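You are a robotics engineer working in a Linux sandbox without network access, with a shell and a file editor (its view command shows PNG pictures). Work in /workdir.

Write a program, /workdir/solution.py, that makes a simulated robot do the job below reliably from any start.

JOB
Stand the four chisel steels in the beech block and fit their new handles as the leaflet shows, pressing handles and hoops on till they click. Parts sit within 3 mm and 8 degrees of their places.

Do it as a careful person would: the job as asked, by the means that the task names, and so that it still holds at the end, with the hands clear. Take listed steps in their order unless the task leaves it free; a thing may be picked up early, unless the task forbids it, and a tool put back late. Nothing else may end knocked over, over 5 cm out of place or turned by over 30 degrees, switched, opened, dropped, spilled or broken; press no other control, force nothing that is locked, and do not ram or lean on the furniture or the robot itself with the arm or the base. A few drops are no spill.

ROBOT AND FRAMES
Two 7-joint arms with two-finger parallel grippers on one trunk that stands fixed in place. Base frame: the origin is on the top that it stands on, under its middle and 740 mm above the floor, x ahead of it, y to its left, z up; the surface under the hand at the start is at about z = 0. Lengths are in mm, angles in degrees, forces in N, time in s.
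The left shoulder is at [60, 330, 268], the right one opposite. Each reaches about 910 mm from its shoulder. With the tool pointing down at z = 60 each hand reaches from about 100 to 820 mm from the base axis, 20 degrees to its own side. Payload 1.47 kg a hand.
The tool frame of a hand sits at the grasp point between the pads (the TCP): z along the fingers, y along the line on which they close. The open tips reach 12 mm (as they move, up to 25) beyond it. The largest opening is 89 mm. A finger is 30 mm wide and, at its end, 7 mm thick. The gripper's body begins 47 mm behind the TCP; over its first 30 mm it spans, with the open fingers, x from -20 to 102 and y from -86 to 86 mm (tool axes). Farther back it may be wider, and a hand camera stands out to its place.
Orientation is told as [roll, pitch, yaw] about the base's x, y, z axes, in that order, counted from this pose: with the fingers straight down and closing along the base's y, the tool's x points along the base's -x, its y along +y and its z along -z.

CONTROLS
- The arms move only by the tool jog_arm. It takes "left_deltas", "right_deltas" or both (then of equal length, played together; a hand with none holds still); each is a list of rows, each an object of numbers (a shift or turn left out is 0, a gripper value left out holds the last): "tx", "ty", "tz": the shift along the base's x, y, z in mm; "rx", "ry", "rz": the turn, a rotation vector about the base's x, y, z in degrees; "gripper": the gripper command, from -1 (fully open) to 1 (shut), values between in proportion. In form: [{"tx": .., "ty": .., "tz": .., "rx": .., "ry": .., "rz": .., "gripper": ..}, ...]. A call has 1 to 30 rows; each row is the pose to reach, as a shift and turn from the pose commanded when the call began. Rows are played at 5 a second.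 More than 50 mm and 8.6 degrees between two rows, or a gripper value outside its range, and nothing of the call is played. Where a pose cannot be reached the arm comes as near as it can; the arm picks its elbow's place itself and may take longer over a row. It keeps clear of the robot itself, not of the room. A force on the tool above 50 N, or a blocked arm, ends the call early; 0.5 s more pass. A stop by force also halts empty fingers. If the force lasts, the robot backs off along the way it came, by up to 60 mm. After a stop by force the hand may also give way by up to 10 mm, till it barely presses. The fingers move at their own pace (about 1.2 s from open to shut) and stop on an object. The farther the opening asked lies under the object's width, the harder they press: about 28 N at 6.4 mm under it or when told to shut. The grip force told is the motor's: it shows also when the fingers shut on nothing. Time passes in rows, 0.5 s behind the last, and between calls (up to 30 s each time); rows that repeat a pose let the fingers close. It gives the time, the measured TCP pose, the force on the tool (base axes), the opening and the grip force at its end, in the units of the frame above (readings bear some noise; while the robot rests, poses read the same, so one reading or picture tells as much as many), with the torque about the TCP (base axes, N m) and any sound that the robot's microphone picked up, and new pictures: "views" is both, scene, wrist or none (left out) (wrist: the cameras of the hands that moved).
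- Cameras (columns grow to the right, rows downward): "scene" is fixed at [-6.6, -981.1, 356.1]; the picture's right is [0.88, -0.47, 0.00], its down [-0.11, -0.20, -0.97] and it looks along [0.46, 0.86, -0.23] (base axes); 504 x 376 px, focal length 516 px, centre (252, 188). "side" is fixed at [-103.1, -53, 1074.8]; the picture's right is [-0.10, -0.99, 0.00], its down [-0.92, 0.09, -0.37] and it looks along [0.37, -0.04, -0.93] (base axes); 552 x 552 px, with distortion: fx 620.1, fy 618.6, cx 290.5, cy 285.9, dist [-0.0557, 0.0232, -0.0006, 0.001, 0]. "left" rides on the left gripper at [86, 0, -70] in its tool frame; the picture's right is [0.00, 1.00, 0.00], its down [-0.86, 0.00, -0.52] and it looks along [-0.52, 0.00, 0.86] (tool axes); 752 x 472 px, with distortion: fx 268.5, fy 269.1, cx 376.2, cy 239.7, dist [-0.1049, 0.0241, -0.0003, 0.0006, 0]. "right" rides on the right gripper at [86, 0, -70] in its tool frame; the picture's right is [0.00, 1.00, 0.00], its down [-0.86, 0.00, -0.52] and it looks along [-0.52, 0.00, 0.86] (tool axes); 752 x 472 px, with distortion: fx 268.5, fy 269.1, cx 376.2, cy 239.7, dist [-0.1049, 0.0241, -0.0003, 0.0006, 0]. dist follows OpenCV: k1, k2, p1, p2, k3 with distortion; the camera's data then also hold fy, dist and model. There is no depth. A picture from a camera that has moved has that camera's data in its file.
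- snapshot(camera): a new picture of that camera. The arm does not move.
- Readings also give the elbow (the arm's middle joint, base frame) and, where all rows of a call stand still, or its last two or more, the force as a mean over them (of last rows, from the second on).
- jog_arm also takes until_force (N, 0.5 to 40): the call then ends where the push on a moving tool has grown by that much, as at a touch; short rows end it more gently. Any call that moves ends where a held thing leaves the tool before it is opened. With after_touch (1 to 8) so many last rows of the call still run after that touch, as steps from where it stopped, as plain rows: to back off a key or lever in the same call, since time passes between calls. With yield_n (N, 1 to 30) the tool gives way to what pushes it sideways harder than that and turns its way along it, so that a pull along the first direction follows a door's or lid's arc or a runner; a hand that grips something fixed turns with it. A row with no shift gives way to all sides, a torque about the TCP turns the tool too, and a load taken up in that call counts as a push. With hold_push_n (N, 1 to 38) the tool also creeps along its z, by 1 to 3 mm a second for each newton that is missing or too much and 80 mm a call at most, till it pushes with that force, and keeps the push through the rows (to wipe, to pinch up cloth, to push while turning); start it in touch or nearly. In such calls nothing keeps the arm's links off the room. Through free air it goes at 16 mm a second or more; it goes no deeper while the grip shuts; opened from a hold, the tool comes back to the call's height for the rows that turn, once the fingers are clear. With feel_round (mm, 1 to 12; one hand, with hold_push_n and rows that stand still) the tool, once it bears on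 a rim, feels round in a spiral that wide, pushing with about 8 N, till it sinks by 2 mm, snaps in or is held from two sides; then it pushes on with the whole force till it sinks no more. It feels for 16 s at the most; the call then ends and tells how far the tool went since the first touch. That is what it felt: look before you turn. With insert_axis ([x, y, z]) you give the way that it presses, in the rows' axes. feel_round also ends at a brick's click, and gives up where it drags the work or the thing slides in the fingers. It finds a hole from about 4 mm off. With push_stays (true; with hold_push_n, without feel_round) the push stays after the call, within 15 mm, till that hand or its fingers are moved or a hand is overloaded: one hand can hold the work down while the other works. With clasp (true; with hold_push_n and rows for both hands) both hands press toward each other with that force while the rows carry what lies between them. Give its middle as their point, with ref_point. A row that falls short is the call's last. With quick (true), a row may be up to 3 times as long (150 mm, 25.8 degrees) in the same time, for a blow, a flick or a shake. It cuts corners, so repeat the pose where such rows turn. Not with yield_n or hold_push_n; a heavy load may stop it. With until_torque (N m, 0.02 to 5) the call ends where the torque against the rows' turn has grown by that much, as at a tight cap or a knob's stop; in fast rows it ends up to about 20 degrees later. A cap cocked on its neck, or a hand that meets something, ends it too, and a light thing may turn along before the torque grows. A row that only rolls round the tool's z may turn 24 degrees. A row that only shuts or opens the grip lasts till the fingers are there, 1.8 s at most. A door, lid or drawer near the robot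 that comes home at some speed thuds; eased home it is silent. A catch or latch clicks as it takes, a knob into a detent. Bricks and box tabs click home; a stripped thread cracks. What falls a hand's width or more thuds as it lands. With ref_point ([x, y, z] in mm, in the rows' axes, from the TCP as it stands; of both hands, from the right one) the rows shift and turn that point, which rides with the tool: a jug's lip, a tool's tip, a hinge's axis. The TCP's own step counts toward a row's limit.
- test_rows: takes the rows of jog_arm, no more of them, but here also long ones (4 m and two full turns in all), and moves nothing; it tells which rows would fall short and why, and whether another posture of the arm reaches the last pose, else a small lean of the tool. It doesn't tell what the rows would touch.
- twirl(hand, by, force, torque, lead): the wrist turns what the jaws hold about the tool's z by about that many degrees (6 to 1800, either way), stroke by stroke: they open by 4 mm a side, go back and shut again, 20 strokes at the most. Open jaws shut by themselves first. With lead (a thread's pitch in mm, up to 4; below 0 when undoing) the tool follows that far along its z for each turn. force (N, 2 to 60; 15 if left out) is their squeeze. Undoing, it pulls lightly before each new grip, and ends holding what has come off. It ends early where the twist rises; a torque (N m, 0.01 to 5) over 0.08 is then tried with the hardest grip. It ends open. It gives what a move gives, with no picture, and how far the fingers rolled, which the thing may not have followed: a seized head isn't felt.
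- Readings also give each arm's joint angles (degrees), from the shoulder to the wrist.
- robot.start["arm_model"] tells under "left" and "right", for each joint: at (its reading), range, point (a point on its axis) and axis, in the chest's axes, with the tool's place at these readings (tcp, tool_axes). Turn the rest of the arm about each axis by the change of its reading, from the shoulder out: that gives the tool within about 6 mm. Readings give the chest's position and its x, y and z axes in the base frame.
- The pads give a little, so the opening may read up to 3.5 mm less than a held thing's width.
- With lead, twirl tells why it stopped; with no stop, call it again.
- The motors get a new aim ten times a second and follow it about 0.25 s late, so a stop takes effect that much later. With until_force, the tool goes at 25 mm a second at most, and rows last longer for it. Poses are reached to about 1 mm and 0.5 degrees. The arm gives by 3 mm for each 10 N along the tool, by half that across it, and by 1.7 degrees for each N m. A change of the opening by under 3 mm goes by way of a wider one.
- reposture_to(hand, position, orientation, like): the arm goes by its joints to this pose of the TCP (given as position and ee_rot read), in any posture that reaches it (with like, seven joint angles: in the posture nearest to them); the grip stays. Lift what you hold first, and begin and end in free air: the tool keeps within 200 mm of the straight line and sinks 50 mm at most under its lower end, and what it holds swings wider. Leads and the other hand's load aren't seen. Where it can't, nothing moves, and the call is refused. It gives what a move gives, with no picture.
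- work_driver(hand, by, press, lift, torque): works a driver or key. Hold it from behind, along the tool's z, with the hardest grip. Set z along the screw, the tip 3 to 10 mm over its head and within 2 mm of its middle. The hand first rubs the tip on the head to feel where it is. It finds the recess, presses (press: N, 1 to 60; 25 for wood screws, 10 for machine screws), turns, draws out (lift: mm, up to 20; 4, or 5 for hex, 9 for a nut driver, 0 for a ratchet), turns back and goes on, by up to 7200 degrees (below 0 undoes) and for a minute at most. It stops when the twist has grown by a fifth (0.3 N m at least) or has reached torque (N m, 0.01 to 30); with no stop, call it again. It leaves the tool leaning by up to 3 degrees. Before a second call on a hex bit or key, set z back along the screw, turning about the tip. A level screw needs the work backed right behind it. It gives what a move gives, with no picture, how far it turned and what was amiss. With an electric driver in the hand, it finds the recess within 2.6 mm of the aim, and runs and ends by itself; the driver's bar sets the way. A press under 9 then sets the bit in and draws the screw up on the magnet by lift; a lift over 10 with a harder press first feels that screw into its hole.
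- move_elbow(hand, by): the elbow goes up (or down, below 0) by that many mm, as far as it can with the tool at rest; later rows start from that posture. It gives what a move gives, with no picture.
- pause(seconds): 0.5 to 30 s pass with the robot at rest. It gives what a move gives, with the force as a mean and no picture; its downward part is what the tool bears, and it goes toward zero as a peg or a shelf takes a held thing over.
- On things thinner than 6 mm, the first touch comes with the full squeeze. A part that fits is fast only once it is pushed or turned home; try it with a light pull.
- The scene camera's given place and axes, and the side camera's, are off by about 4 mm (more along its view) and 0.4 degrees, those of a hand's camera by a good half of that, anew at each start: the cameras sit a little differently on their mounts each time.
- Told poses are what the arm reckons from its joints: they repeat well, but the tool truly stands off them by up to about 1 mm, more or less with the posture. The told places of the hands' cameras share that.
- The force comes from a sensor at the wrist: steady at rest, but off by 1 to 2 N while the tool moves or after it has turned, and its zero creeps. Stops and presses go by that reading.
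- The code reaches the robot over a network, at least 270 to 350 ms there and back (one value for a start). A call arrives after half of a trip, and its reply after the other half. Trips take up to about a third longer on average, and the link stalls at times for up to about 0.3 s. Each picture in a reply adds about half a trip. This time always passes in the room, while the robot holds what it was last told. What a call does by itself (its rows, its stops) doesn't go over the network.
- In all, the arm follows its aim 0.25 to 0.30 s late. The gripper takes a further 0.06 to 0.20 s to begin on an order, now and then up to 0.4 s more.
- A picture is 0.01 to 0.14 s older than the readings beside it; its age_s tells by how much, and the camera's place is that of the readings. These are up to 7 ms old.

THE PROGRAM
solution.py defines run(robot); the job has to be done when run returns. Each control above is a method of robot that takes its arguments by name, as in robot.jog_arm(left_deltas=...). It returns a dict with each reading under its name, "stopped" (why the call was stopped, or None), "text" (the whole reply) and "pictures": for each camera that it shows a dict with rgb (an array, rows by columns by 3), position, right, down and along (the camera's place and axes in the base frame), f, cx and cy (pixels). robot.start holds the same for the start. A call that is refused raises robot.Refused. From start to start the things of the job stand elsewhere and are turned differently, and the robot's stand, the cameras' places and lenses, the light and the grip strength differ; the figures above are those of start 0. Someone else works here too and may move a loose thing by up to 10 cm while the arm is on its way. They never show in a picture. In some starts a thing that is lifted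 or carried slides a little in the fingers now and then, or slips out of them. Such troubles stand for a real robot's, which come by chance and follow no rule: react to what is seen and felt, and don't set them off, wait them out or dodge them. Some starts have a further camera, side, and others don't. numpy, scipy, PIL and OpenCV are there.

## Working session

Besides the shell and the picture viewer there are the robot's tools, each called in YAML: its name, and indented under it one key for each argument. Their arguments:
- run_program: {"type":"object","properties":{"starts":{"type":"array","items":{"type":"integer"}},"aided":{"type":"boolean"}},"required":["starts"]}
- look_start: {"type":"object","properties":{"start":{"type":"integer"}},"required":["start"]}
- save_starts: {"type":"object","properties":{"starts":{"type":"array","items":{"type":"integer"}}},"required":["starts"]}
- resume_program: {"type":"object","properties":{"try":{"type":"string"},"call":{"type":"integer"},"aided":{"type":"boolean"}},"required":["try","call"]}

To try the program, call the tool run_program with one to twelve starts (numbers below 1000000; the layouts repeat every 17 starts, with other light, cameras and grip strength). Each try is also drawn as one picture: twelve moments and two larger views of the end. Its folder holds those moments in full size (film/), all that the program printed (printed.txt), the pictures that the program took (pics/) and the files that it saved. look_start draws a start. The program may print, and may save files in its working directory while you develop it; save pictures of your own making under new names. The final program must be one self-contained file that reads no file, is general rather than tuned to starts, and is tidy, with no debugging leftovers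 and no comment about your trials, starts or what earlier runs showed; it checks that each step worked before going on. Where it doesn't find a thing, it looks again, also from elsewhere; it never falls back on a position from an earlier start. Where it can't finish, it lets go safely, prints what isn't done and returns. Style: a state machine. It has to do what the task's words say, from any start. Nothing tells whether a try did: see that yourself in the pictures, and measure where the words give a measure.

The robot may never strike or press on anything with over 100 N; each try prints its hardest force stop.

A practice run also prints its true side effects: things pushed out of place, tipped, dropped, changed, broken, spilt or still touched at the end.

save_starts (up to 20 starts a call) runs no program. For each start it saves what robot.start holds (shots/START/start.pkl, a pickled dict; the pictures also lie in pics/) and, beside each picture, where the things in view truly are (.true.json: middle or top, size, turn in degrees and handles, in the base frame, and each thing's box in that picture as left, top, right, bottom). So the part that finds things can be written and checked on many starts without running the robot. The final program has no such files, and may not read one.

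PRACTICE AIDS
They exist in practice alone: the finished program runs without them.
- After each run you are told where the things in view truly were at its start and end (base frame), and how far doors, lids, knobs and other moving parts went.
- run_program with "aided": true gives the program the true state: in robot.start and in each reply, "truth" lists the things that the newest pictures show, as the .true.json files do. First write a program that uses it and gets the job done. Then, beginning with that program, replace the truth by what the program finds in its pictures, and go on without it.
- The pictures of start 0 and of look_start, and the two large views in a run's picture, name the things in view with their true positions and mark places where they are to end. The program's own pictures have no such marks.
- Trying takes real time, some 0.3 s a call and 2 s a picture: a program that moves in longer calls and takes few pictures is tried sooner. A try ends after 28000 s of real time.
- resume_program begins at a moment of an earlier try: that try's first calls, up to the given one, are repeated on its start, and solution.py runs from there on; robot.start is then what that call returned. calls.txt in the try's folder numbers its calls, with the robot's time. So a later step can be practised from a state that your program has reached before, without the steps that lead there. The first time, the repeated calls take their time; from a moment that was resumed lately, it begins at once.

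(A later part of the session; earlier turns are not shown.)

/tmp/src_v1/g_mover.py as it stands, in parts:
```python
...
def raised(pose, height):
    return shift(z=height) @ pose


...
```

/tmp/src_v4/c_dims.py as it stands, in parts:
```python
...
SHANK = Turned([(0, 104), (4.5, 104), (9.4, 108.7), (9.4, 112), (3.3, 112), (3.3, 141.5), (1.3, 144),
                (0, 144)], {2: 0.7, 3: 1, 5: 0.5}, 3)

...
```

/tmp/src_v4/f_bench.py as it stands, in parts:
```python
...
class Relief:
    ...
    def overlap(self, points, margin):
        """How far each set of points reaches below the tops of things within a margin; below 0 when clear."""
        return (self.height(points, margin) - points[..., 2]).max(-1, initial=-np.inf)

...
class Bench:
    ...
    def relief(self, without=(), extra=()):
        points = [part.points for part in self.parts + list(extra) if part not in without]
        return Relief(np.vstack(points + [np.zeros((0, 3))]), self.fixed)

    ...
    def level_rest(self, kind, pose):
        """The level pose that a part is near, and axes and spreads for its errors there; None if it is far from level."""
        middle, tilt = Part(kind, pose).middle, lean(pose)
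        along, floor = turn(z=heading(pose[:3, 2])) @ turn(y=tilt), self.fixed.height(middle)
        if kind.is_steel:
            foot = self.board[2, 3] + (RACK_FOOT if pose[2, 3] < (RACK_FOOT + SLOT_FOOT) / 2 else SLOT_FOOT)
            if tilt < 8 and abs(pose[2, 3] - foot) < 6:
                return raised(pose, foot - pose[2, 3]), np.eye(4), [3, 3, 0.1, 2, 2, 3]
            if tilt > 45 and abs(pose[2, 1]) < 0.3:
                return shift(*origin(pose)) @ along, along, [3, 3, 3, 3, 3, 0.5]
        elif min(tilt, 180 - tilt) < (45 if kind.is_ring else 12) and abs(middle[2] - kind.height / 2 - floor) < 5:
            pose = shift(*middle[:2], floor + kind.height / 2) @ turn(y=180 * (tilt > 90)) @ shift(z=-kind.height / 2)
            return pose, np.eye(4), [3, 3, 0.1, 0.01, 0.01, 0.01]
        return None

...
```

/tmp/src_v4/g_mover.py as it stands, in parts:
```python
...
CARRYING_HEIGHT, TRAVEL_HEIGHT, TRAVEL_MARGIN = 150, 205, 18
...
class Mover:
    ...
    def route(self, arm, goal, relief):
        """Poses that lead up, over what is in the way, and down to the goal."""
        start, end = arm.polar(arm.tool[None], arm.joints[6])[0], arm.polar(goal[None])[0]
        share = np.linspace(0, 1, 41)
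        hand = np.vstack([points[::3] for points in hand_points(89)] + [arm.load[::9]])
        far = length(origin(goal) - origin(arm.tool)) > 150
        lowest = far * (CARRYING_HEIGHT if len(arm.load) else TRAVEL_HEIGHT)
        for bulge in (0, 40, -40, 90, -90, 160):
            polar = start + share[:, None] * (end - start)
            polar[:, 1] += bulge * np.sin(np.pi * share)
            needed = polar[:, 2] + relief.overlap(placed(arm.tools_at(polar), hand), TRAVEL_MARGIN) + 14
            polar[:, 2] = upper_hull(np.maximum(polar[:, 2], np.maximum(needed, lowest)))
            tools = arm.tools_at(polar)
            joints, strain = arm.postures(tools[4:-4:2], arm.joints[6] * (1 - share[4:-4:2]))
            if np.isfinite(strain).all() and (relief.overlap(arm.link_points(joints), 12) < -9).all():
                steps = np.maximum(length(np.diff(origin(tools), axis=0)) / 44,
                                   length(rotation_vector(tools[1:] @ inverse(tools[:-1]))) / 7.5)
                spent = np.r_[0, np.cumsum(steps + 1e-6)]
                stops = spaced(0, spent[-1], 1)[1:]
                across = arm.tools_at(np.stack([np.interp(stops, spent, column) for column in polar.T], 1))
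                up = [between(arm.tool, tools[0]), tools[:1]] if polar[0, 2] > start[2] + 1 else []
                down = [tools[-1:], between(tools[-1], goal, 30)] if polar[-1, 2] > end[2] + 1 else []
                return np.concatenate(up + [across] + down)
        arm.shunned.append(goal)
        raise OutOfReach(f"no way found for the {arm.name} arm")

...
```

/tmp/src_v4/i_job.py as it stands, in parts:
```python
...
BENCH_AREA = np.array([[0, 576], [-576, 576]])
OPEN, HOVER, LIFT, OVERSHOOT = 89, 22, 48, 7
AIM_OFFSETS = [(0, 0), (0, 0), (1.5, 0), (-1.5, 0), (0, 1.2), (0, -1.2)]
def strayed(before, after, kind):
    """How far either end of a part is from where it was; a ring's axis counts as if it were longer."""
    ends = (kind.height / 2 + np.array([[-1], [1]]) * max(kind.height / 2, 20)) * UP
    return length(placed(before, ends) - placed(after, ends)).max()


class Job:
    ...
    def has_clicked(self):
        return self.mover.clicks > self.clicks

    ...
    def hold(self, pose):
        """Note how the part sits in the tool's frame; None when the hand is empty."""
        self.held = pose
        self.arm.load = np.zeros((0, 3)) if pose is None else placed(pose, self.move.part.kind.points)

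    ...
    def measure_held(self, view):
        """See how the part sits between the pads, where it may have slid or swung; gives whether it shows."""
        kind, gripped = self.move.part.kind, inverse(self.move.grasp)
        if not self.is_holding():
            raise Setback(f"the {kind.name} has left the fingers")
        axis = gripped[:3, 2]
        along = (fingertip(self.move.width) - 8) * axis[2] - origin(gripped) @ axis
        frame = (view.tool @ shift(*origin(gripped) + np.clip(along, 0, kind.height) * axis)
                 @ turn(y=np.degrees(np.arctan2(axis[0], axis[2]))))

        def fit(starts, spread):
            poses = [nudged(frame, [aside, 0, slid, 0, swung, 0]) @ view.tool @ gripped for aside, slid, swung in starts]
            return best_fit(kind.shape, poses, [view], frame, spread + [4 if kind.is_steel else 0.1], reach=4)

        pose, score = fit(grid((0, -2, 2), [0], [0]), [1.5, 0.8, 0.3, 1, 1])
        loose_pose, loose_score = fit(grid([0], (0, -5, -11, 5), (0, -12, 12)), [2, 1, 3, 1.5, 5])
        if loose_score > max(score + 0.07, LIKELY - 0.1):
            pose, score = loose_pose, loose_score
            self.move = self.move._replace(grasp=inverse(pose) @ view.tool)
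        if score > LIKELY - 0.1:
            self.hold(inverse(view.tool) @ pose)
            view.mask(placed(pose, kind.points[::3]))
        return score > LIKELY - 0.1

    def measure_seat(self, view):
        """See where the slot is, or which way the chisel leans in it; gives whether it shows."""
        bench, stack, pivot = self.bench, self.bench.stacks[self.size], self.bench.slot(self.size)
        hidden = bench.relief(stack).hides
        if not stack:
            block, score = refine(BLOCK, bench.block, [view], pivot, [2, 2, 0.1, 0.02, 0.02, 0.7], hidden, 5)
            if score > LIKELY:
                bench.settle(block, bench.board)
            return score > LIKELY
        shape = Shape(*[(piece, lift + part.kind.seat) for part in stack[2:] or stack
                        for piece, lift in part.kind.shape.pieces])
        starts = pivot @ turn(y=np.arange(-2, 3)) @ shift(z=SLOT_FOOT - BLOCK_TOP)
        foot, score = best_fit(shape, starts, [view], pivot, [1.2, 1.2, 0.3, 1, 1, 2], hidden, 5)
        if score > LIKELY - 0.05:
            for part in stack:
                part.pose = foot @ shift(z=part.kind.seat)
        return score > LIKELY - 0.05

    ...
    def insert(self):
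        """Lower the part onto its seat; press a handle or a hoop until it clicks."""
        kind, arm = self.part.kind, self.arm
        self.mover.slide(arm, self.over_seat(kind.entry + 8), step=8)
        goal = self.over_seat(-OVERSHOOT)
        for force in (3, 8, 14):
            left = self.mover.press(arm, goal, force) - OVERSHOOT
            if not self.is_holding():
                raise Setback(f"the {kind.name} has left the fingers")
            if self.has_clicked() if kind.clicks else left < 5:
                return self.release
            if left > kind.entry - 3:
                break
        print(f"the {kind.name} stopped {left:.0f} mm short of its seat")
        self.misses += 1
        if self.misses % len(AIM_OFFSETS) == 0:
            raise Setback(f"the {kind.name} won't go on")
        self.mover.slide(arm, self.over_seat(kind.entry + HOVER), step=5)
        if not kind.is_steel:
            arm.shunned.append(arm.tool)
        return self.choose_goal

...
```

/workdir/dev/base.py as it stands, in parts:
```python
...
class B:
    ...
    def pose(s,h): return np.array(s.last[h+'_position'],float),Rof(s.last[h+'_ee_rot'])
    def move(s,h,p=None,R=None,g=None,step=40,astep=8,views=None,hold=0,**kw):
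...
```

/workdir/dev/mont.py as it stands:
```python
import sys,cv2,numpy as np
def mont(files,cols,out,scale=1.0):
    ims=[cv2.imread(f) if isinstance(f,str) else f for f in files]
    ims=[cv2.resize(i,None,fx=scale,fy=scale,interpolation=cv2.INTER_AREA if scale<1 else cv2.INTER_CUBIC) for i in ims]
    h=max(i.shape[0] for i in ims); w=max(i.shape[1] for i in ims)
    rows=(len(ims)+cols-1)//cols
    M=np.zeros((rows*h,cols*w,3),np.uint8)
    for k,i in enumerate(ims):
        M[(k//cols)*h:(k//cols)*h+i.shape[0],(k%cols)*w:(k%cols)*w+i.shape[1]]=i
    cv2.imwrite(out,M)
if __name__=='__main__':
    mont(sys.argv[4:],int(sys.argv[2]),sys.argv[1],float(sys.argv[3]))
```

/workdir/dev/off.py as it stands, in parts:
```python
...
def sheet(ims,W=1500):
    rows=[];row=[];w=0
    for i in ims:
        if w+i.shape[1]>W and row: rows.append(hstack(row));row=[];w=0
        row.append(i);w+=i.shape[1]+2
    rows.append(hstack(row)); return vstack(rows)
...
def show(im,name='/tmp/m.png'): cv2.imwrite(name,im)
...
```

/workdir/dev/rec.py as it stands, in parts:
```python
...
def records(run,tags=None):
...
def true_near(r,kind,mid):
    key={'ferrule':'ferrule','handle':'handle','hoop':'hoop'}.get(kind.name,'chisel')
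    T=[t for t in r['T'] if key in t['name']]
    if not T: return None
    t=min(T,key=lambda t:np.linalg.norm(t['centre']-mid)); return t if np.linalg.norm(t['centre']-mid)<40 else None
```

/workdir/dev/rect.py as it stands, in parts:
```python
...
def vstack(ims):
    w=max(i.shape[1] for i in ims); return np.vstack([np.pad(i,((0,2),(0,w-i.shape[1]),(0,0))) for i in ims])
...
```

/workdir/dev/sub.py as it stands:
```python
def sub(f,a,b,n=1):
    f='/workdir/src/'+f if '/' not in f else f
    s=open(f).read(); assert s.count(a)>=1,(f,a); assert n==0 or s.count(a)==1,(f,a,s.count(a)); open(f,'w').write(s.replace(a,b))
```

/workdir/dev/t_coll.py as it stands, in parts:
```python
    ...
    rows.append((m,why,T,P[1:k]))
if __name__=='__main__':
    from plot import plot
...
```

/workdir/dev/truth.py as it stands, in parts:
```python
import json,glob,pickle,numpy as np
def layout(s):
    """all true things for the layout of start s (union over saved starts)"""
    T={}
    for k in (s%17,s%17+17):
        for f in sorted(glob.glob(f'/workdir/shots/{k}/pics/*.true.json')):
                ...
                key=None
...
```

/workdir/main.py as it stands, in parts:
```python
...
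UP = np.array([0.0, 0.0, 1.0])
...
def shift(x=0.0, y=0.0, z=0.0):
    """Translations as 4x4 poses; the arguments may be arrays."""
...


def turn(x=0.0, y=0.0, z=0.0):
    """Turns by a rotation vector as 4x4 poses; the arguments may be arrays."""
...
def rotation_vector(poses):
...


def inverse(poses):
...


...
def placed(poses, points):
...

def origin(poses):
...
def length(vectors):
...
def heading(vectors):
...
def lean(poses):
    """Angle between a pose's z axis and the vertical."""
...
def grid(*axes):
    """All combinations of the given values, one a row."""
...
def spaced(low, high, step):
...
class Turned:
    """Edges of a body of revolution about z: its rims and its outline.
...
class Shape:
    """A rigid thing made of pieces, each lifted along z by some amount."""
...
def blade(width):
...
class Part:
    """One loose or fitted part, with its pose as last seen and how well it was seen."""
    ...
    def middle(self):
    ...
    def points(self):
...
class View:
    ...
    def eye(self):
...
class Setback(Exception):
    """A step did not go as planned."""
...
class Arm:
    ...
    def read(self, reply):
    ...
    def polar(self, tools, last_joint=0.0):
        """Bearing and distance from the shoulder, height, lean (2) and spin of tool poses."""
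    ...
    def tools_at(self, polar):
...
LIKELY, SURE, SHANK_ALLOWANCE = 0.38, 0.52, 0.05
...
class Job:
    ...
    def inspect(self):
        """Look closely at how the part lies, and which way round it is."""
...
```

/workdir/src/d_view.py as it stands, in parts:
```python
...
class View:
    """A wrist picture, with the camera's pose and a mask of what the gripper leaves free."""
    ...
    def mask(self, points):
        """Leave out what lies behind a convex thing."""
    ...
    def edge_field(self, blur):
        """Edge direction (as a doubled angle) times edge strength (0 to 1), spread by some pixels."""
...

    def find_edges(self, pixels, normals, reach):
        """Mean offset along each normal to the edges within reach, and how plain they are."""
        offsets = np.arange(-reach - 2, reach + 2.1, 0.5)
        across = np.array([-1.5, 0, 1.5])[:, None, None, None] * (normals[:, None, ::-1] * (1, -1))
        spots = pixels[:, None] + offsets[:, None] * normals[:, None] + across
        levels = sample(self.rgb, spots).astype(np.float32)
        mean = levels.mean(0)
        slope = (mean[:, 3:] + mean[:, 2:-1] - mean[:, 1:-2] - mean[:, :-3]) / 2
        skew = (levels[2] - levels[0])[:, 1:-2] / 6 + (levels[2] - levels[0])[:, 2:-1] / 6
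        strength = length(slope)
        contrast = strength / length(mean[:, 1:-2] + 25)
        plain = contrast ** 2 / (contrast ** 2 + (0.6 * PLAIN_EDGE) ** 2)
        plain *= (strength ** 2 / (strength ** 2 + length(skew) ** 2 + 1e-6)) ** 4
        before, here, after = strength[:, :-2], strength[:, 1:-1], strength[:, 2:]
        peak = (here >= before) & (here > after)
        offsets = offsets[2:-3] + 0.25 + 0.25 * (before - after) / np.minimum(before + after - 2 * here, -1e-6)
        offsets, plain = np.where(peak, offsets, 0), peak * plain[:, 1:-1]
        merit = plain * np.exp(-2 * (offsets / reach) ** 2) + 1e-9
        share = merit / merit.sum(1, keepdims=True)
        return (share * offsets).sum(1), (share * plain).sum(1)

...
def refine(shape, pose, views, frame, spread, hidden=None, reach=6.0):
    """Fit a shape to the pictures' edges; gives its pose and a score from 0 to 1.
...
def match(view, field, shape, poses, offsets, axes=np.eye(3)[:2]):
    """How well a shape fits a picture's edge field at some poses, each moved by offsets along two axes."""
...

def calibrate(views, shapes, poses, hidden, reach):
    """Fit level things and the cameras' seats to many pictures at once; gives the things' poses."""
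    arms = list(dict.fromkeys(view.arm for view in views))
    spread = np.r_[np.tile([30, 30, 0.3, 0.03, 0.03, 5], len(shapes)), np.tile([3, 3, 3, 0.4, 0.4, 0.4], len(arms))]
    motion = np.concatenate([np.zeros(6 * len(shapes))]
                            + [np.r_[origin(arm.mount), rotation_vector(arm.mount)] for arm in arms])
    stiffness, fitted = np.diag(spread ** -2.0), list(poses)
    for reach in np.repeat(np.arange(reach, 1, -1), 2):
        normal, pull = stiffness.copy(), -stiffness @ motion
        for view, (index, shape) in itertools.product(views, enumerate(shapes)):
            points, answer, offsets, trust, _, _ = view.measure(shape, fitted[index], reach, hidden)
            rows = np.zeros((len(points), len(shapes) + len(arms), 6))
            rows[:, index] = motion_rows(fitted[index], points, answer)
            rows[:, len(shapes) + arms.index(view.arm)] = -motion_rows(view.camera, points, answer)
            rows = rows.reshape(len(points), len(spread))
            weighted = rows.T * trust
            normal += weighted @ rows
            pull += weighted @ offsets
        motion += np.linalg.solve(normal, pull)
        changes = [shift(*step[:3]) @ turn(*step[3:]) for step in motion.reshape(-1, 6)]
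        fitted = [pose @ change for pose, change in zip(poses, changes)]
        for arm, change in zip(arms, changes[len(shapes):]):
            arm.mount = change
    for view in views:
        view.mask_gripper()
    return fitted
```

```bash
cd /workdir/dev; cat > t_held.py <<'E'
from rec import *
def dev(frame,pose,nominal):
    m=inverse(frame)@pose@inverse(nominal)@frame
    sw=np.degrees(np.arctan2(m[0,2],m[2,2])); roll=heading((turn(y=-sw)@m)[:3,0])
    return np.array([m[0,3],m[2,3],sw,roll])
def cands(kind,view,nominal,frame):
    sw=50 if kind.is_steel else 30
    slid,swung,rolled=grid(np.arange(-12,7,3),spaced(-sw,sw,2),(0,-8,8,-16,16) if kind.is_steel else [0]).T
    poses=frame@shift(z=slid)@turn(y=swung)@turn(z=rolled)@inverse(frame)@nominal
    offsets=grid(np.arange(-4,5),(-1,0,1)); axes=frame[:3,[0,2]].T
    field=view.edge_field(1.5)
    scores=np.concatenate([match(view,field,kind.shape,some,offsets,axes) for some in np.array_split(poses,len(poses)//200+1)])
    D=np.stack(np.broadcast_arrays(offsets[:,0],slid[:,None]+offsets[:,1],swung[:,None],rolled[:,None]),-1)
    scores=scores-PC*np.log1p((D/SIG)**2/2).sum(-1)
    starts=[nominal]; taken=[]
    for i in np.argsort(-scores.max(1)):
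        key=np.array([slid[i]/4,swung[i]/3,rolled[i]/9])
        if all(np.abs(key-k).max()>1 for k in taken):
            taken.append(key); starts.append(shift(*offsets[scores[i].argmax()]@axes)@poses[i])
            if len(taken)==8: break
    fits=[]
    for s in starts:
        p,sc=refine(kind.shape,s,[view],frame,[1.2,.8,.6,1,1.5,4 if kind.is_steel else .1],reach=3)
        d=dev(frame,p,nominal)*[1,1,1,kind.is_steel]; fits.append((sc,d,p))
    return fits
SIG=np.array([1.2,1.5,2.5,6]); PC=.02
def one(run):
    out=[]
    for r in records(run,['held']):
        k=r['K']; v=r['V'][0]; fits=cands(k,v,r['start'],r['frame'])
        t=true_near(r,k,Part(k,max(fits,key=lambda f:f[0])[2]).middle)
        if t is None: continue
        e=lambda q:np.r_[np.array(t['centre'])-Part(k,q).middle,lean(q)-t['tilt']]
        out.append((run,r['n'],k.name,[(sc,d,e(p)) for sc,d,p in fits],e(r['pose'])))
    return out
def report(out,f,verbose=False):
    E={}
    for run,n,name,fits,old in out:
        sc,d,e=max(fits,key=lambda x:x[0]-f*np.log1p((x[1]/SIG)**2/2).sum())
        E.setdefault(name.split()[-1],[]).append((length(e[:3]),length(old[:3]),min(length(x[2][:3]) for x in fits),abs(e[3]),abs(old[3])))
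        if verbose and (length(e[:3])>2.5 or abs(e[3])>2): print('  ',run[-2:],n,name,'%.2f'%sc,np.round(d,1),'err',np.round(e,1),'old',np.round(old,1))
    print(f,{k:np.round(np.minimum(v,8).mean(0),2).tolist() for k,v in E.items()})
if __name__=='__main__':
    from multiprocessing import Pool
    cv2.setNumThreads(1)
    out=sum(Pool(2).map(one,[os.path.basename(d[:-12]) for d in sorted(glob.glob('/workdir/runs/*/dbg/rec.pkl'))][:8],1),[])
    for f in(.01,.02,.03,.04,.06): report(out,f,f==.03)
E
time python t_held.py
```

```text
0.01 {'steel': [2.04, 2.37, 1.26, 0.75, 1.53], 'ferrule': [1.85, 1.79, 1.1, 1.21, 0.86], 'handle': [1.54, 1.7, 1.17, 0.38, 0.37], 'hoop': [1.49, 1.41, 1.0, 1.6, 1.84]}
0.02 {'steel': [1.98, 2.37, 1.26, 0.82, 1.53], 'ferrule': [1.77, 1.79, 1.1, 1.15, 0.86], 'handle': [1.52, 1.7, 1.17, 0.36, 0.37], 'hoop': [1.47, 1.41, 1.0, 1.61, 1.84]}
   t3 68 16 mm steel 0.72 [ 1.   0.3  0.8 -0.2] err [2.5 1.2 0.6 0.6] old [3.5 1.2 0.9 0.4]
   t3 85 22 mm steel 0.70 [0.1 0.1 0.9 0.5] err [2.6 1.  1.2 0.5] old [3.6 1.  1.4 0.6]
   t3 175 30 mm steel 0.56 [ 2.  -1.   2.6 -0.9] err [-1.1  2.4  1.5  0.3] old [-1.   1.6 -1.1  1.9]
   t3 236 ferrule 0.53 [ 0.4 -0.  -0.4  0. ] err [2.1 1.3 0.8 0. ] old [ 2.2  1.4  0.9 -0.4]
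   t3 256 ferrule 0.69 [ 0.2  0.1 -1.5 -0. ] err [ 2.9 -0.5  0.7  1.9] old [ 2.8 -0.4  0.7  0.4]
   t3 332 handle 0.63 [1.1 1.2 0.  0. ] err [-1.7  1.8  1.3  0.2] old [-2.4  2.5  2.2  0.7]
   t3 564 hoop 0.66 [ 2.2  0.1  2.  -0. ] err [-0.2 -0.2  0.6 -2. ] old [-0.2 -0.   0.7 -2.8]
   t3 568 hoop 0.59 [0.4 2.  4.5 0. ] err [ 2.1 -0.3 -1.5  0.8] old [-0.5  0.5  0.5 -2.9]
   t3 615 hoop 0.70 [ 3.9  0.1 -0.6 -0. ] err [-1.3  2.8 -0.8 -1.3] old [-1.3  2.7 -0.7 -1.3]
   t5 284 ferrule 0.56 [ 1.2 -1.   0.1  0. ] err [-0.1  3.3  2.3 -0.5] old [-0.   2.4  1.3 -0.5]
   t5 304 ferrule 0.60 [ 0.4 -0.1 -1.5  0. ] err [0.3 0.5 0.6 2.1] old [0.3 0.5 0.6 1.6]
   t5 305 ferrule 0.61 [ 1.2 -1.  -2.4  0. ] err [ 1.8  1.3  1.6 -0.8] old [ 0.9  1.5  0.7 -1.3]
   t5 345 ferrule 0.71 [ 0.  -0.8 -0.6  0. ] err [  -0.4   -0.1   -0.  -178.5] old [   1.1    1.6   -0.2 -177.9]
   51 61 10 mm steel 0.57 [-0.1 -1.8  4.8 -5.1] err [-0.3 -1.6  3.5 -0.2] old [ 2.  -1.5  1.9 -4.7]
   51 67 10 mm steel 0.53 [ 0.4 -1.9  5.6  6.5] err [-0.8 -0.4  3.  -0.1] old [ 5.  -0.6  1.4 -5.6]
   51 68 10 mm steel 0.55 [-1.5 -0.9  4.1  1.1] err [-1.5 -0.7  2.4 -1.3] old [ 4.8 -0.8  1.6 -4.5]
   51 74 10 mm steel 0.52 [-0.7 -1.9  4.3 -5.5] err [-1.1 -0.7  3.1 -1.1] old [ 4.7 -0.6  1.3 -4.9]
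   51 80 10 mm steel 0.52 [-0.7 -2.   4.5 -5.4] err [-1.2 -1.3  2.6 -1. ] old [ 4.7 -1.3  0.8 -4.4]
   51 86 10 mm steel 0.58 [ 0.6 -2.9  4.3  6.2] err [-0.1 -1.1  4.5 -0.7] old [ 4.9 -1.1  1.8 -4.7]
   51 87 10 mm steel 0.58 [ 1.3  0.1  0.4 -0.2] err [ 0.7 -1.1  6.1 -0.3] old [ 0.9 -1.1  6.3 -0.2]
   51 109 16 mm steel 0.59 [ 0.2 -4.   4.1  0.1] err [ 0.  -0.8  4.9  1. ] old [ 2.3 -0.8  1.  -2.3]
   51 172 30 mm steel 0.65 [-0.1 -2.2  0.6 -6.4] err [-2.3  0.2  1.  -0.5] old [-1.   0.3 -0.2  1.4]
   51 243 ferrule 0.60 [ 3.1 -0.2 -0.2  0. ] err [ 0.5 -3.   0.1 -0.4] old [ 0.2 -2.6 -0.1 -0.8]
   51 330 handle 0.40 [-0.6  3.2 -0.4  0. ] err [-1.5 -2.2  2.  -0.6] old [-0.4  0.7  0.8  0.4]
   52 106 30 mm steel 0.65 [  1.   -0.2 -39.1  15.9] err [-1.9 -0.6 -3.4  4. ] old [ 28.5   1.7   8.8 -33. ]
   52 111 30 mm steel 0.47 [ -0.   -0.9 -34.2  -1.4] err [11.5  0.9  1.4 -6.8] old [ 36.8   0.    9.2 -39.1]
   52 112 30 mm steel 0.54 [  0.8  -3.7 -41.6   9. ] err [ 5.7 -1.  -0.3  0.6] old [ 36.9   0.7   7.6 -37.5]
   57 50 10 mm steel 0.65 [ 1.7 -1.9  1.   5.8] err [1.9 0.7 3.1 1. ] old [-0.3  0.6  1.1  1.7]
   57 246 ferrule 0.55 [ 0.2 -0.2  2.4 -0. ] err [-0.1  0.6  0.6  2.2] old [ 0.4  0.5  0.4 -0.8]
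   57 395 hoop 0.53 [ 3.5 -1.1 -0.7  0. ] err [   1.     1.     1.4 -175.7] old [  -0.8   -1.     0.5 -176. ]
   57 403 hoop 0.69 [ 3.5 -1.1 -2.5 -0. ] err [   1.4   -0.5    0.8 -174. ] old [  -1.    -0.1   -0.  -175.9]
   57 411 hoop 0.52 [ 1.   0.1 -1.6 -0. ] err [  -0.6    1.3    0.2 -175.4] old [   0.1    0.2    0.4 -176.2]
   57 417 hoop 0.42 [ 0.4 -0.1 -0.9 -0. ] err [   0.1   -2.    -0.3 -177.7] old [  -0.3   -1.    -0.2 -177.7]
   57 425 hoop 0.43 [ 0.7  0.3 -0.4  0. ] err [   1.6   -0.9    0.2 -175.4] old [   0.4   -0.3    0.7 -175.5]
   57 435 hoop 0.62 [ 2.8 -0.   1.  -0. ] err [  -1.    -0.2    0.5 -175.3] old [  -1.1   -0.3    0.4 -176.3]
   57 445 hoop 0.52 [ 3.8  0.  -0.9  0. ] err [  -1.1   -0.6    0.3 -176.5] old [  -1.    -0.6    0.2 -176.2]
   57 453 hoop 0.49 [ 3.5 -0.1 -0.6  0. ] err [  -1.3    0.4    0.6 -176.3] old [  -0.8    0.2    0.4 -176.2]
   60 112 30 mm steel 0.61 [-1.3  0.1 -3.3 14.7] err [-2.8  0.5  0.1  0.8] old [-2.9  0.9  0.2  0.8]
   60 138 30 mm steel 0.63 [ 1.3  1.2  0.8 15.9] err [ 0.6  0.3 -0.7 -2.6] old [-1.1  0.7  0.1 -1.5]
   64 52 10 mm steel 0.67 [1.  0.3 2.2 0.5] err [-1.4 -0.8  0.4  2.3] old [-1.1 -0.8  0.6  2.1]
   64 244 ferrule 0.59 [-0.7 -1.  -6.3  0. ] err [-0.8 -0.9 -0.2  3.2] old [ 0.1 -0.6  0.3 -2.3]
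   64 502 hoop 0.66 [-0.5 -0.   0.8  0. ] err [-0.6 -2.2  1.2  0.9] old [-0.5 -2.1  1.1  0.6]
   65 87 22 mm steel 0.50 [0.5 0.1 2.2 0.4] err [3.  0.  0.6 1.5] old [ 3.  -0.   0.7  1.4]
   65 95 22 mm steel 0.49 [0.5 0.  1.8 2. ] err [ 2.9 -0.8  0.7  1.6] old [ 2.7 -0.9  0.8  1.6]
   65 184 ferrule 0.50 [ 0.3  0.  -0.4  0. ] err [ 2.1  1.7  1.7 -0.6] old [ 2.1  1.7  1.7 -0.6]
   65 327 handle 0.65 [1.  0.8 0.2 0. ] err [ 3.3 -0.1  0.6  0.3] old [ 3.9 -0.3  1.   0.4]
   65 393 hoop 0.56 [ 0.2  0.   1.1 -0. ] err [-1.5 -2.6 -0.3  1.1] old [-1.  -2.3 -0.1  0.2]
   65 412 hoop 0.60 [0.6 0.2 0.5 0. ] err [ 0.6 -1.7  2.  -0.2] old [ 0.6 -1.8  2.  -0.2]
0.03 {'steel': [1.95, 2.37, 1.26, 0.79, 1.53], 'ferrule': [1.74, 1.79, 1.1, 1.19, 0.86], 'handle': [1.53, 1.7, 1.17, 0.32, 0.37], 'hoop': [1.5, 1.41, 1.0, 1.62, 1.84]}
0.04 {'steel': [1.92, 2.37, 1.26, 0.8, 1.53], 'ferrule': [1.65, 1.79, 1.1, 1.09, 0.86], 'handle': [1.5, 1.7, 1.17, 0.33, 0.37], 'hoop': [1.5, 1.41, 1.0, 1.63, 1.84]}
0.06 {'steel': [2.02, 2.37, 1.26, 1.02, 1.53], 'ferrule': [1.62, 1.79, 1.1, 1.0, 0.86], 'handle': [1.49, 1.7, 1.17, 0.32, 0.37], 'hoop': [1.54, 1.41, 1.0, 1.65, 1.84]}
real	0m20.806s
user	0m36.603s
sys	0m0.656s
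```

```bash
cd /workdir/dev; cat > v.py <<'E'
import t_held as H
from rec import *
import inspect,textwrap
from multiprocessing import Pool
cv2.setNumThreads(1)
runs=[os.path.basename(d[:-12]) for d in sorted(glob.glob('/workdir/runs/*/dbg/rec.pkl'))][:8]
def go(tag):
    with Pool(2) as P: out=sum(P.map(H.one,runs,1),[])
    print(tag); H.report(out,.03); H.report(out,.045)
src=textwrap.dedent(inspect.getsource(View.find_edges)); old=View.find_edges
new=src.replace("    before, here, after = strength[:, :-2], strength[:, 1:-1], strength[:, 2:]","""    light = mean ** G
    strength = length(light[:, 3:] + light[:, 2:-1] - light[:, 1:-2] - light[:, :-3])
    before, here, after = strength[:, :-2], strength[:, 1:-1], strength[:, 2:]""")
assert new!=src
for G in (1.6,2.2):
    ns=dict(M.__dict__,G=G); exec(new,ns); View.find_edges=ns['find_edges']; go('gamma %s'%G)
View.find_edges=old
for k,w in zip(STEELS,BLADE_WIDTHS):
    b=blade(w); b.creases=0; k.shape=Shape(b,SHANK)
go('creases 0')
S2=Turned(SHANK.profile,{2:.7,3:1,5:.5,6:2},3)
for k,w in zip(STEELS,BLADE_WIDTHS):
    b=blade(w); b.creases=0; k.shape=Shape(b,S2)
go('creases 0 + tang end')
for k,w in zip(STEELS,BLADE_WIDTHS):
    b=blade(w); b.creases=0; b.along=b.along*np.where(b.points[:,2:]<.1,2,1); k.shape=Shape(b,SHANK)
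go('creases 0 + tip 2')
E
python v.py
```

```text
gamma 1.6
0.03 {'steel': [1.92, 2.37, 1.3, 0.83, 1.53], 'ferrule': [1.6, 1.79, 1.12, 0.96, 0.86], 'handle': [1.42, 1.7, 1.22, 0.36, 0.37], 'hoop': [1.55, 1.41, 1.01, 1.65, 1.84]}
0.045 {'steel': [1.92, 2.37, 1.3, 0.77, 1.53], 'ferrule': [1.56, 1.79, 1.12, 0.98, 0.86], 'handle': [1.42, 1.7, 1.22, 0.36, 0.37], 'hoop': [1.52, 1.41, 1.01, 1.67, 1.84]}
gamma 2.2
0.03 {'steel': [1.91, 2.37, 1.31, 0.9, 1.53], 'ferrule': [1.53, 1.79, 1.09, 1.14, 0.86], 'handle': [1.45, 1.7, 1.23, 0.44, 0.37], 'hoop': [1.57, 1.41, 1.02, 1.65, 1.84]}
0.045 {'steel': [1.93, 2.37, 1.31, 0.85, 1.53], 'ferrule': [1.49, 1.79, 1.09, 0.97, 0.86], 'handle': [1.45, 1.7, 1.23, 0.44, 0.37], 'hoop': [1.56, 1.41, 1.02, 1.63, 1.84]}
creases 0
0.03 {'steel': [2.07, 2.37, 1.26, 0.81, 1.53], 'ferrule': [1.74, 1.79, 1.1, 1.19, 0.86], 'handle': [1.53, 1.7, 1.17, 0.32, 0.37], 'hoop': [1.5, 1.41, 1.0, 1.62, 1.84]}
0.045 {'steel': [1.92, 2.37, 1.26, 0.9, 1.53], 'ferrule': [1.63, 1.79, 1.1, 1.07, 0.86], 'handle': [1.49, 1.7, 1.17, 0.32, 0.37], 'hoop': [1.52, 1.41, 1.0, 1.64, 1.84]}
creases 0 + tang end
0.03 {'steel': [1.82, 2.37, 1.22, 1.0, 1.53], 'ferrule': [1.74, 1.79, 1.1, 1.19, 0.86], 'handle': [1.53, 1.7, 1.17, 0.32, 0.37], 'hoop': [1.5, 1.41, 1.0, 1.62, 1.84]}
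0.045 {'steel': [1.81, 2.37, 1.22, 1.05, 1.53], 'ferrule': [1.63, 1.79, 1.1, 1.07, 0.86], 'handle': [1.49, 1.7, 1.17, 0.32, 0.37], 'hoop': [1.52, 1.41, 1.0, 1.64, 1.84]}
creases 0 + tip 2
0.03 {'steel': [2.08, 2.37, 1.31, 0.88, 1.53], 'ferrule': [1.74, 1.79, 1.1, 1.19, 0.86], 'handle': [1.53, 1.7, 1.17, 0.32, 0.37], 'hoop': [1.5, 1.41, 1.0, 1.62, 1.84]}
0.045 {'steel': [2.0, 2.37, 1.31, 0.85, 1.53], 'ferrule': [1.63, 1.79, 1.1, 1.07, 0.86], 'handle': [1.49, 1.7, 1.17, 0.32, 0.37], 'hoop': [1.52, 1.41, 1.0, 1.64, 1.84]}
```

```bash
cd /workdir; python - <<'E'
import sys; sys.path.insert(0,'dev')
from sub import sub
sub('d_view.py','''        before, here, after = strength[:, :-2], strength[:, 1:-1], strength[:, 2:]
''','''        light = mean ** 2
        steepness = length(light[:, 3:] + light[:, 2:-1] - light[:, 1:-2] - light[:, :-3])
        before, here, after = steepness[:, :-2], steepness[:, 1:-1], steepness[:, 2:]
''')
sub('c_dims.py','{2: 0.7, 3: 1, 5: 0.5}, 3)','{2: 0.7, 3: 1, 5: 0.5, 6: 2}, 3)')
sub('d_view.py','''def calibrate(views, shapes, poses, hidden, reach):''','''def oddness(slips):
    """How uncommon it is that a part has shifted and turned so much between the pads."""
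    amounts = np.concatenate([origin(slips), rotation_vector(slips)], -1)
    return np.log1p((amounts / [1.2, 9, 1.5, 9, 2.5, 6]) ** 2 / 2).sum(-1)


def find_held(kind, view, expected, pivot):
    """The likeliest pose of a part that may have slid, swung or rolled between the pads, and its score.

    pivot: a frame between the pads, with z along the part as expected and y along the line on which they close.
    """
    steps = grid(range(-4, 3), range(-25, 26), range(-2, 3) if kind.is_steel else [0])
    slips = shift(z=3 * steps[:, 0]) @ turn(y=2 * steps[:, 1]) @ turn(z=8 * steps[:, 2])
    poses = pivot @ slips @ inverse(pivot) @ expected
    offsets, axes, field = grid(range(-4, 5), (-1, 0, 1)), pivot[:3, [0, 2]].T, view.edge_field(1.5)
    scores = np.vstack([match(view, field, kind.shape, some, offsets, axes) for some in np.array_split(poses, 9)])
    scores -= 0.02 * (oddness(slips)[:, None] + oddness(shift(offsets[:, 0], 0, offsets[:, 1])))
    chosen = []
    for index in np.argsort(-scores.max(1)):
        if len(chosen) < 8 and (np.abs(steps[chosen] - steps[index]).max(1) > 1).all():
            chosen.append(index)
    starts = [expected, *shift(*(offsets[scores[chosen].argmax(1)] @ axes).T) @ poses[chosen]]
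    spread = [1.2, 0.8, 0.6, 1, 1.5, 4 if kind.is_steel else 0.1]
    return max((refine(kind.shape, start, [view], pivot, spread, reach=3) for start in starts),
               key=lambda fit: fit[1] - 0.04 * oddness(inverse(pivot) @ fit[0] @ inverse(expected) @ pivot))


def calibrate(views, shapes, poses, hidden, reach):''')
old=open('src/i_job.py').read()
a=old.index('        frame = (view.tool @ shift(*origin(gripped)'); b=old.index('    def measure_seat')
sub('i_job.py',old[a:b],'''        pivot = (view.tool @ shift(*origin(gripped) + np.clip(along, 0, kind.height) * axis)
                 @ turn(y=np.degrees(np.arctan2(axis[0], axis[2]))))
        pose, score = find_held(kind, view, view.tool @ gripped, pivot)
        if score > LIKELY:
            self.hold(inverse(view.tool) @ pose)
            view.mask(placed(pose, kind.points[::3]))
        return score > LIKELY

    def has_slipped(self):
        """Whether the part sits so differently in the fingers that its move has to be planned anew."""
        slipped = strayed(self.held, inverse(self.move.grasp), self.move.part.kind) > 7
        if slipped:
            self.move = self.move._replace(grasp=inverse(self.held))
        return slipped

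''')
E
bash dev/build.sh; cd dev; cat > t_held2.py <<'E'
from rec import *
def one(run):
    out=[]
    for r in records(run,['held']):
        k=r['K']; v=r['V'][0]; p,sc=find_held(k,v,r['start'],r['frame']); t=true_near(r,k,Part(k,p).middle)
        if t is None: continue
        m=inverse(r['frame'])@p@inverse(r['start'])@r['frame']
        e=lambda q:np.r_[np.array(t['centre'])-Part(k,q).middle,lean(q)-t['tilt']]
        out.append((run,r['n'],k.name,sc,np.r_[origin(m)[[0,2]],rotation_vector(m)[1:]],e(p),e(r['pose']),strayed(p,r['start'],k) if 0 else 0))
    return out
if __name__=='__main__':
    from multiprocessing import Pool
    cv2.setNumThreads(1)
    out=sum(Pool(2).map(one,[os.path.basename(d[:-12]) for d in sorted(glob.glob('/workdir/runs/*/dbg/rec.pkl'))][:8],1),[]); E={}
    for run,n,name,sc,d,e,old,_ in out:
        E.setdefault(name.split()[-1],[]).append((length(e[:3]),length(old[:3]),abs(e[3]),abs(old[3]),sc))
        if length(e[:3])>3.2 or 2.5<abs(e[3])<90 or sc<.45: print('  ',run[-2:],n,name,'%.2f'%sc,np.round(d,1),'err',np.round(e,1),'old',np.round(old,1))
    print({k:np.round(np.minimum(v,8).mean(0),2).tolist() for k,v in E.items()})
E
python t_held2.py
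```

```text
   t3 615 hoop 0.75 [ 3.8  0.1 -1.4  0. ] err [-1.3  2.8 -0.8 -0.5] old [-1.3  2.7 -0.7 -1.3]
   t3 634 hoop 0.66 [ 3.   0.1 12.4  0. ] err [-1.2  2.   1.3 -2.6] old [ -1.5   1.9   1.5 -14.7]
   51 115 16 mm steel 0.53 [-0.  -0.1  6.6 -5.4] err [-2.2 -1.5  1.1  3.7] old [ 3.1 -1.3  1.2 -1.1]
   51 262 ferrule 0.43 [ 0.2 -0.1  0.4 -0. ] err [-1.9 -1.   0.3  0.4] old [-1.6 -0.8  0.3 -0.5]
   51 282 ferrule 0.40 [-0.2 -0.1  0.  -0. ] err [-0.4 -0.6 -0.6 -0.2] old [-0.1 -0.2 -0.7 -0.1]
   51 330 handle 0.45 [-2.5 -1.6  1.9 -0. ] err [-0.2  2.5 -0.5  1.7] old [-0.4  0.7  0.8  0.4]
   52 106 30 mm steel 0.65 [  1.   -0.3 -39.   15. ] err [-2.  -0.6 -3.4  4.2] old [ 28.5   1.7   8.8 -33. ]
   52 111 30 mm steel 0.42 [ -0.   -1.  -34.2  -1.6] err [11.6  0.9  1.5 -6.9] old [ 36.8   0.    9.2 -39.1]
   52 112 30 mm steel 0.50 [  0.5  -3.7 -45.4  -0.4] err [ 3.3 -1.7 -2.6  4.5] old [ 36.9   0.7   7.6 -37.5]
   57 417 hoop 0.39 [ 0.5 -0.1 -1.2  0. ] err [   0.    -1.9   -0.3 -177.6] old [  -0.3   -1.    -0.2 -177.7]
   60 138 30 mm steel 0.64 [ 1.3  1.1  0.9 17.6] err [ 0.6  0.3 -0.6 -2.7] old [-1.1  0.7  0.1 -1.5]
   64 380 handle 0.52 [-1.6  3.8 -1.2  0. ] err [ 1.6 -2.2 -1.9  0.7] old [-0.9  0.5  1.8  0.2]
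   65 50 10 mm steel 0.42 [ 1.6  0.5 -0.2 -0.3] err [ 1.1 -0.7  0.  -0.5] old [ 0.6 -0.8  0.5 -0.6]
   65 87 22 mm steel 0.45 [ 0.2  0.2 -0.5 -5.3] err [ 1.  -0.5  0.6 -0.6] old [ 3.  -0.   0.7  1.4]
{'steel': [1.56, 2.37, 0.83, 1.53, 0.61], 'ferrule': [1.52, 1.79, 1.03, 0.86, 0.56], 'handle': [1.52, 1.7, 0.43, 0.37, 0.62], 'hoop': [1.6, 1.41, 1.67, 1.84, 0.63]}
```

```bash
cd /workdir; python - <<'E'
import sys; sys.path.insert(0,'dev')
from sub import sub
old=open('src/i_job.py').read()
a=old.index('        if score > LIKELY:\n            self.hold(inverse(view.tool)'); b=old.index('    def measure_seat')
sub('i_job.py',old[a:b],'''        if score < LIKELY - 0.05:
            return False
        self.hold(inverse(view.tool) @ pose)
        view.mask(placed(pose, kind.points[::3]))
        if strayed(self.held, gripped, kind) > 4:
            self.move = self.move._replace(grasp=inverse(self.held))
        if lean(inverse(gripped) @ self.held) > 12:
            raise Setback(f"the {kind.name} has swung in the fingers")
        return True

''')
sub('i_job.py','OPEN, HOVER, LIFT, OVERSHOOT = 89, 22, 48, 7','OPEN, HOVER, LIFT, OVERSHOOT = 89, 22, 48, 10')
sub('i_job.py','if self.has_clicked() if kind.clicks else left < 5:','if self.has_clicked() if kind.clicks else 1 - OVERSHOOT < left < 5:')
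sub('f_bench.py','return raised(pose, foot - pose[2, 3]), np.eye(4), [3, 3, 0.1, 2, 2, 3]','return shift(*middle[:2], foot) @ turn(z=heading(pose[:3, 0])), np.eye(4), [3, 3, 0.1, 1, 1, 3]')
sub('g_mover.py','''            needed = polar[:, 2] + relief.overlap(placed(arm.tools_at(polar), hand), TRAVEL_MARGIN) + 14
''','''            tools = arm.tools_at(polar)
            points = np.concatenate([placed(tools, hand), origin(tools)[:, None] + dangling], 1)
            needed = polar[:, 2] + relief.overlap(points, TRAVEL_MARGIN) + 14
''')
sub('g_mover.py','''        far = length(''','''        dangling = -length(arm.load).max(initial=0) * UP
        far = length(''')
sub('g_mover.py','"""Poses that lead up, over what is in the way, and down to the goal."""','"""Poses that lead up, over what is in the way (even if the load should swing down), and down to the goal."""')
E
bash dev/build.sh; tail -30 runs/020_start52/log.txt | cut -c1-420; ls runs/020_start52 runs/020_start52/film runs/020_start52/dbg/*.pkl
```

```text
    held 0.29 [1.6 0.  0.1] [ 0.4 -1.9  0.4] TRUE[36.8  0.   9.2] t41 y102 my y-89
    measure_seat 0.87 [ 0.3 -0.1  0. ] [ 0.  0. -0.]
    held 0.16 [ 2.8 -0.7  0.1] [-0.7 -0.9 -0.1] TRUE[36.9  0.7  7.6] t39 y101 my y-90
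    LOOSE 0.34 [-0.1 -0.3 -1.6] [1.3 9.5 0.9]  my y-89
    measure_seat 0.85 [-0.4  0.2 -0. ] [ 0.  0. -0.]
   #115 jog_arm 3  [261.5  36.2 151.6] F [-0.4  0.  -1.1] w 6.8
    check 0.26 [ -1.6   1.8 -42.3] axis [ 2.1 -0.9] 
!! a 30 mm steel is not where it was
#117 t284 search_nearby
    is_in_place 0.78 [ 0.5 -0.8 -0.1] [ 0.   0.  -0.1]
    is_in_place 0.81 [ 0.   0.6 -0.2] [ 0. -0. -0.]
    found han(514,-100,0)0.76 han(122,-8,0)0.76 han(381,-139,0)0.74 han(458,-138,0)0.70 fer(396,153,0)0.82 fer(199,133,0)0.76 fer(378,509,0)0.75 fer(314,557,0)0.71 hoo(363,84,0)0.82 hoo(409,57,0)0.82 hoo(90,-208,0)0.77 hoo(171,219,0)0.77 missing ['30 mm steel']
#128 t319 survey
    is_in_place 0.84 [ 0.5 -1.1 -0.1] [-0.   0.  -0.1]
    is_in_place 0.87 [ 0.1 -0.1  0. ] [-0.  0. -0.]
    found han(514,-100,0)0.76 han(122,-8,0)0.76 han(381,-139,0)0.74 han(458,-138,0)0.70 fer(396,153,0)0.82 fer(199,133,0)0.76 fer(378,509,0)0.75 fer(314,557,0)0.71 hoo(363,84,0)0.82 hoo(409,57,0)0.82 hoo(90,-208,0)0.77 hoo(171,219,0)0.77 missing ['30 mm steel']
#162 t400 survey
    is_in_place 0.82 [ 0.4 -1.  -0.1] [ 0.  -0.  -0.1]
    is_in_place 0.86 [0.  0.  0.1] [ 0. -0. -0.]
    found han(514,-100,0)0.76 han(122,-8,0)0.76 han(381,-139,0)0.74 han(458,-138,0)0.70 fer(396,153,0)0.82 fer(199,133,0)0.76 fer(378,509,0)0.75 fer(314,557,0)0.71 hoo(363,84,0)0.82 hoo(409,57,0)0.82 hoo(90,-208,0)0.77 hoo(171,219,0)0.77 missing ['30 mm steel']
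#197 t501 survey
    is_in_place 0.86 [ 0.3 -1.  -0.2] [ 0.  -0.  -0.1]
    is_in_place 0.86 [ 0.1 -0.1 -0. ] [-0. -0. -0.]
    found han(514,-100,0)0.76 han(122,-8,0)0.76 han(381,-139,0)0.74 han(458,-138,0)0.70 fer(396,153,0)0.82 fer(199,133,0)0.76 fer(378,509,0)0.75 fer(314,557,0)0.71 hoo(363,84,0)0.82 hoo(409,57,0)0.82 hoo(90,-208,0)0.77 hoo(171,219,0)0.77 missing ['30 mm steel']
#231 t598 survey
    is_in_place 0.83 [ 0.4 -1.1 -0.2] [ 0.   0.  -0.1]
    is_in_place 0.88 [ 0.1 -0.1 -0.1] [-0.  0.  0.]
    found han(514,-100,0)0.76 han(122,-8,0)0.76 han(381,-139,0)0.74 han(458,-138,0)0.70 fer(396,153,0)0.82 fer(199,133,0)0.76 fer(378,509,0)0.75 fer(314,557,0)0.71 hoo(363,84,0)0.82 hoo(409,57,0)0.82 hoo(90,-208,0)0.77 hoo(171,219,0)0.77 missing ['30 mm steel']
#265 t695 finish
!! Not done: ferrule in slot 1, handle in slot 1, hoop in slot 1, ferrule in slot 2, handle in slot 2, hoop in slot 2, ferrule in slot 3, handle in slot 3, hoop in slot 3, 30 mm steel in slot 4, ferrule in slot 4, handle in slot 4, hoop in slot 4
runs/020_start52/dbg/rec.pkl
runs/020_start52/dbg/state000.pkl
runs/020_start52/dbg/state035.pkl
runs/020_start52/dbg/state055.pkl
runs/020_start52/dbg/state073.pkl
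runs/020_start52/dbg/state090.pkl
runs/020_start52/dbg/state117.pkl
runs/020_start52/dbg/state128.pkl
runs/020_start52/dbg/state162.pkl
runs/020_start52/dbg/state197.pkl
runs/020_start52/dbg/state231.pkl
runs/020_start52/dbg/state265.pkl

runs/020_start52:
calls.txt
dbg
film
film.png
log.txt
pics
printed.txt
solution.py

runs/020_start52/film:
00_0s.png
01_27s.png
02_54s.png
03_108s.png
04_136s.png
05_176s.png
06_222s.png
07_281s.png
08_355s.png
09_458s.png
10_595s.png
11_732s.png
```

```bash
cd /workdir/dev; ls ../runs/020_start52/pics | awk -F_ '$1>=112 && $1<=135' | grep png | tr '\n' ' '; cat > v.py <<'E'
from off import *
F=[f for f in sorted(glob.glob('/workdir/runs/020_start52/pics/*.png')) if 114<=int(os.path.basename(f)[:3])<=128]
show(sheet([cv2.imread(f) for f in F[:4]],1520))
E
python v.py; cat t_find.py
```

```text
114_left.png 116_left.png 118_left.png 122_left.png 130_left.png from off import *
import resource
AREA=np.array([[0,576],[-576,576]])
for s in map(int,sys.argv[1:]):
    t=time.process_time(); arms,V=survey(s); B=Bench(); ok=B.find_block(V); L=layout(s); t1=time.process_time()
    B.review(V,AREA,False); B.calibrate(V,[p for p in B.parts if p.upright and p.score>SURE and not p.kind.is_steel],4); P=B.parts
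    line=[s,ok,B.is_in_place(V[:4]),'%.0f+%.0fs'%(t1-t,time.process_time()-t1)]
    for kinds,nm in (([HANDLE],'handle'),([FERRULE],'ferrule'),(STEELS,'chisel'),([HOOP],'hoop')):
        T=[x for x in L if nm in x['name']]; C=np.array([x['centre'] for x in T]); o=[]; hit=set(); lo=1
        for p in [p for p in P if p.kind in kinds]:
            d=length(C-p.middle); j=d.argmin()
            if d[j]<12:
                hit.add(j); lo=min(lo,p.score)
                if d[j]>3 or abs(lean(p.pose)-T[j]['tilt'])>4: o.append('(d%d %d/%d)'%(d[j],lean(p.pose),T[j]['tilt']))
            else: o.append('FALSE%.2f@%d,%d,%d'%(p.score,*p.middle))
        line+=['|',nm[:3],'%.2f'%lo,*o,*['MISS%s'%T[j]['centre'] for j in range(len(T)) if j not in hit]]
    rel=B.fixed
    line+=['sh']+['%.2f'%refine(Shape(SHANK),p.pose,B.best_views(p,V,rel),p.pose,[.2]*6,rel.hides,1)[1] for p in P if p.kind.is_steel]
    print(*line,resource.getrusage(0).ru_maxrss//1024,flush=True); pickle.dump((B.block,B.board,[(p.kind.name,p.pose,p.score,p.colour) for p in B.parts],{k:a.mount for k,a in arms.items()}),open(f'/workdir/dev/found{s}.pkl','wb'))
```

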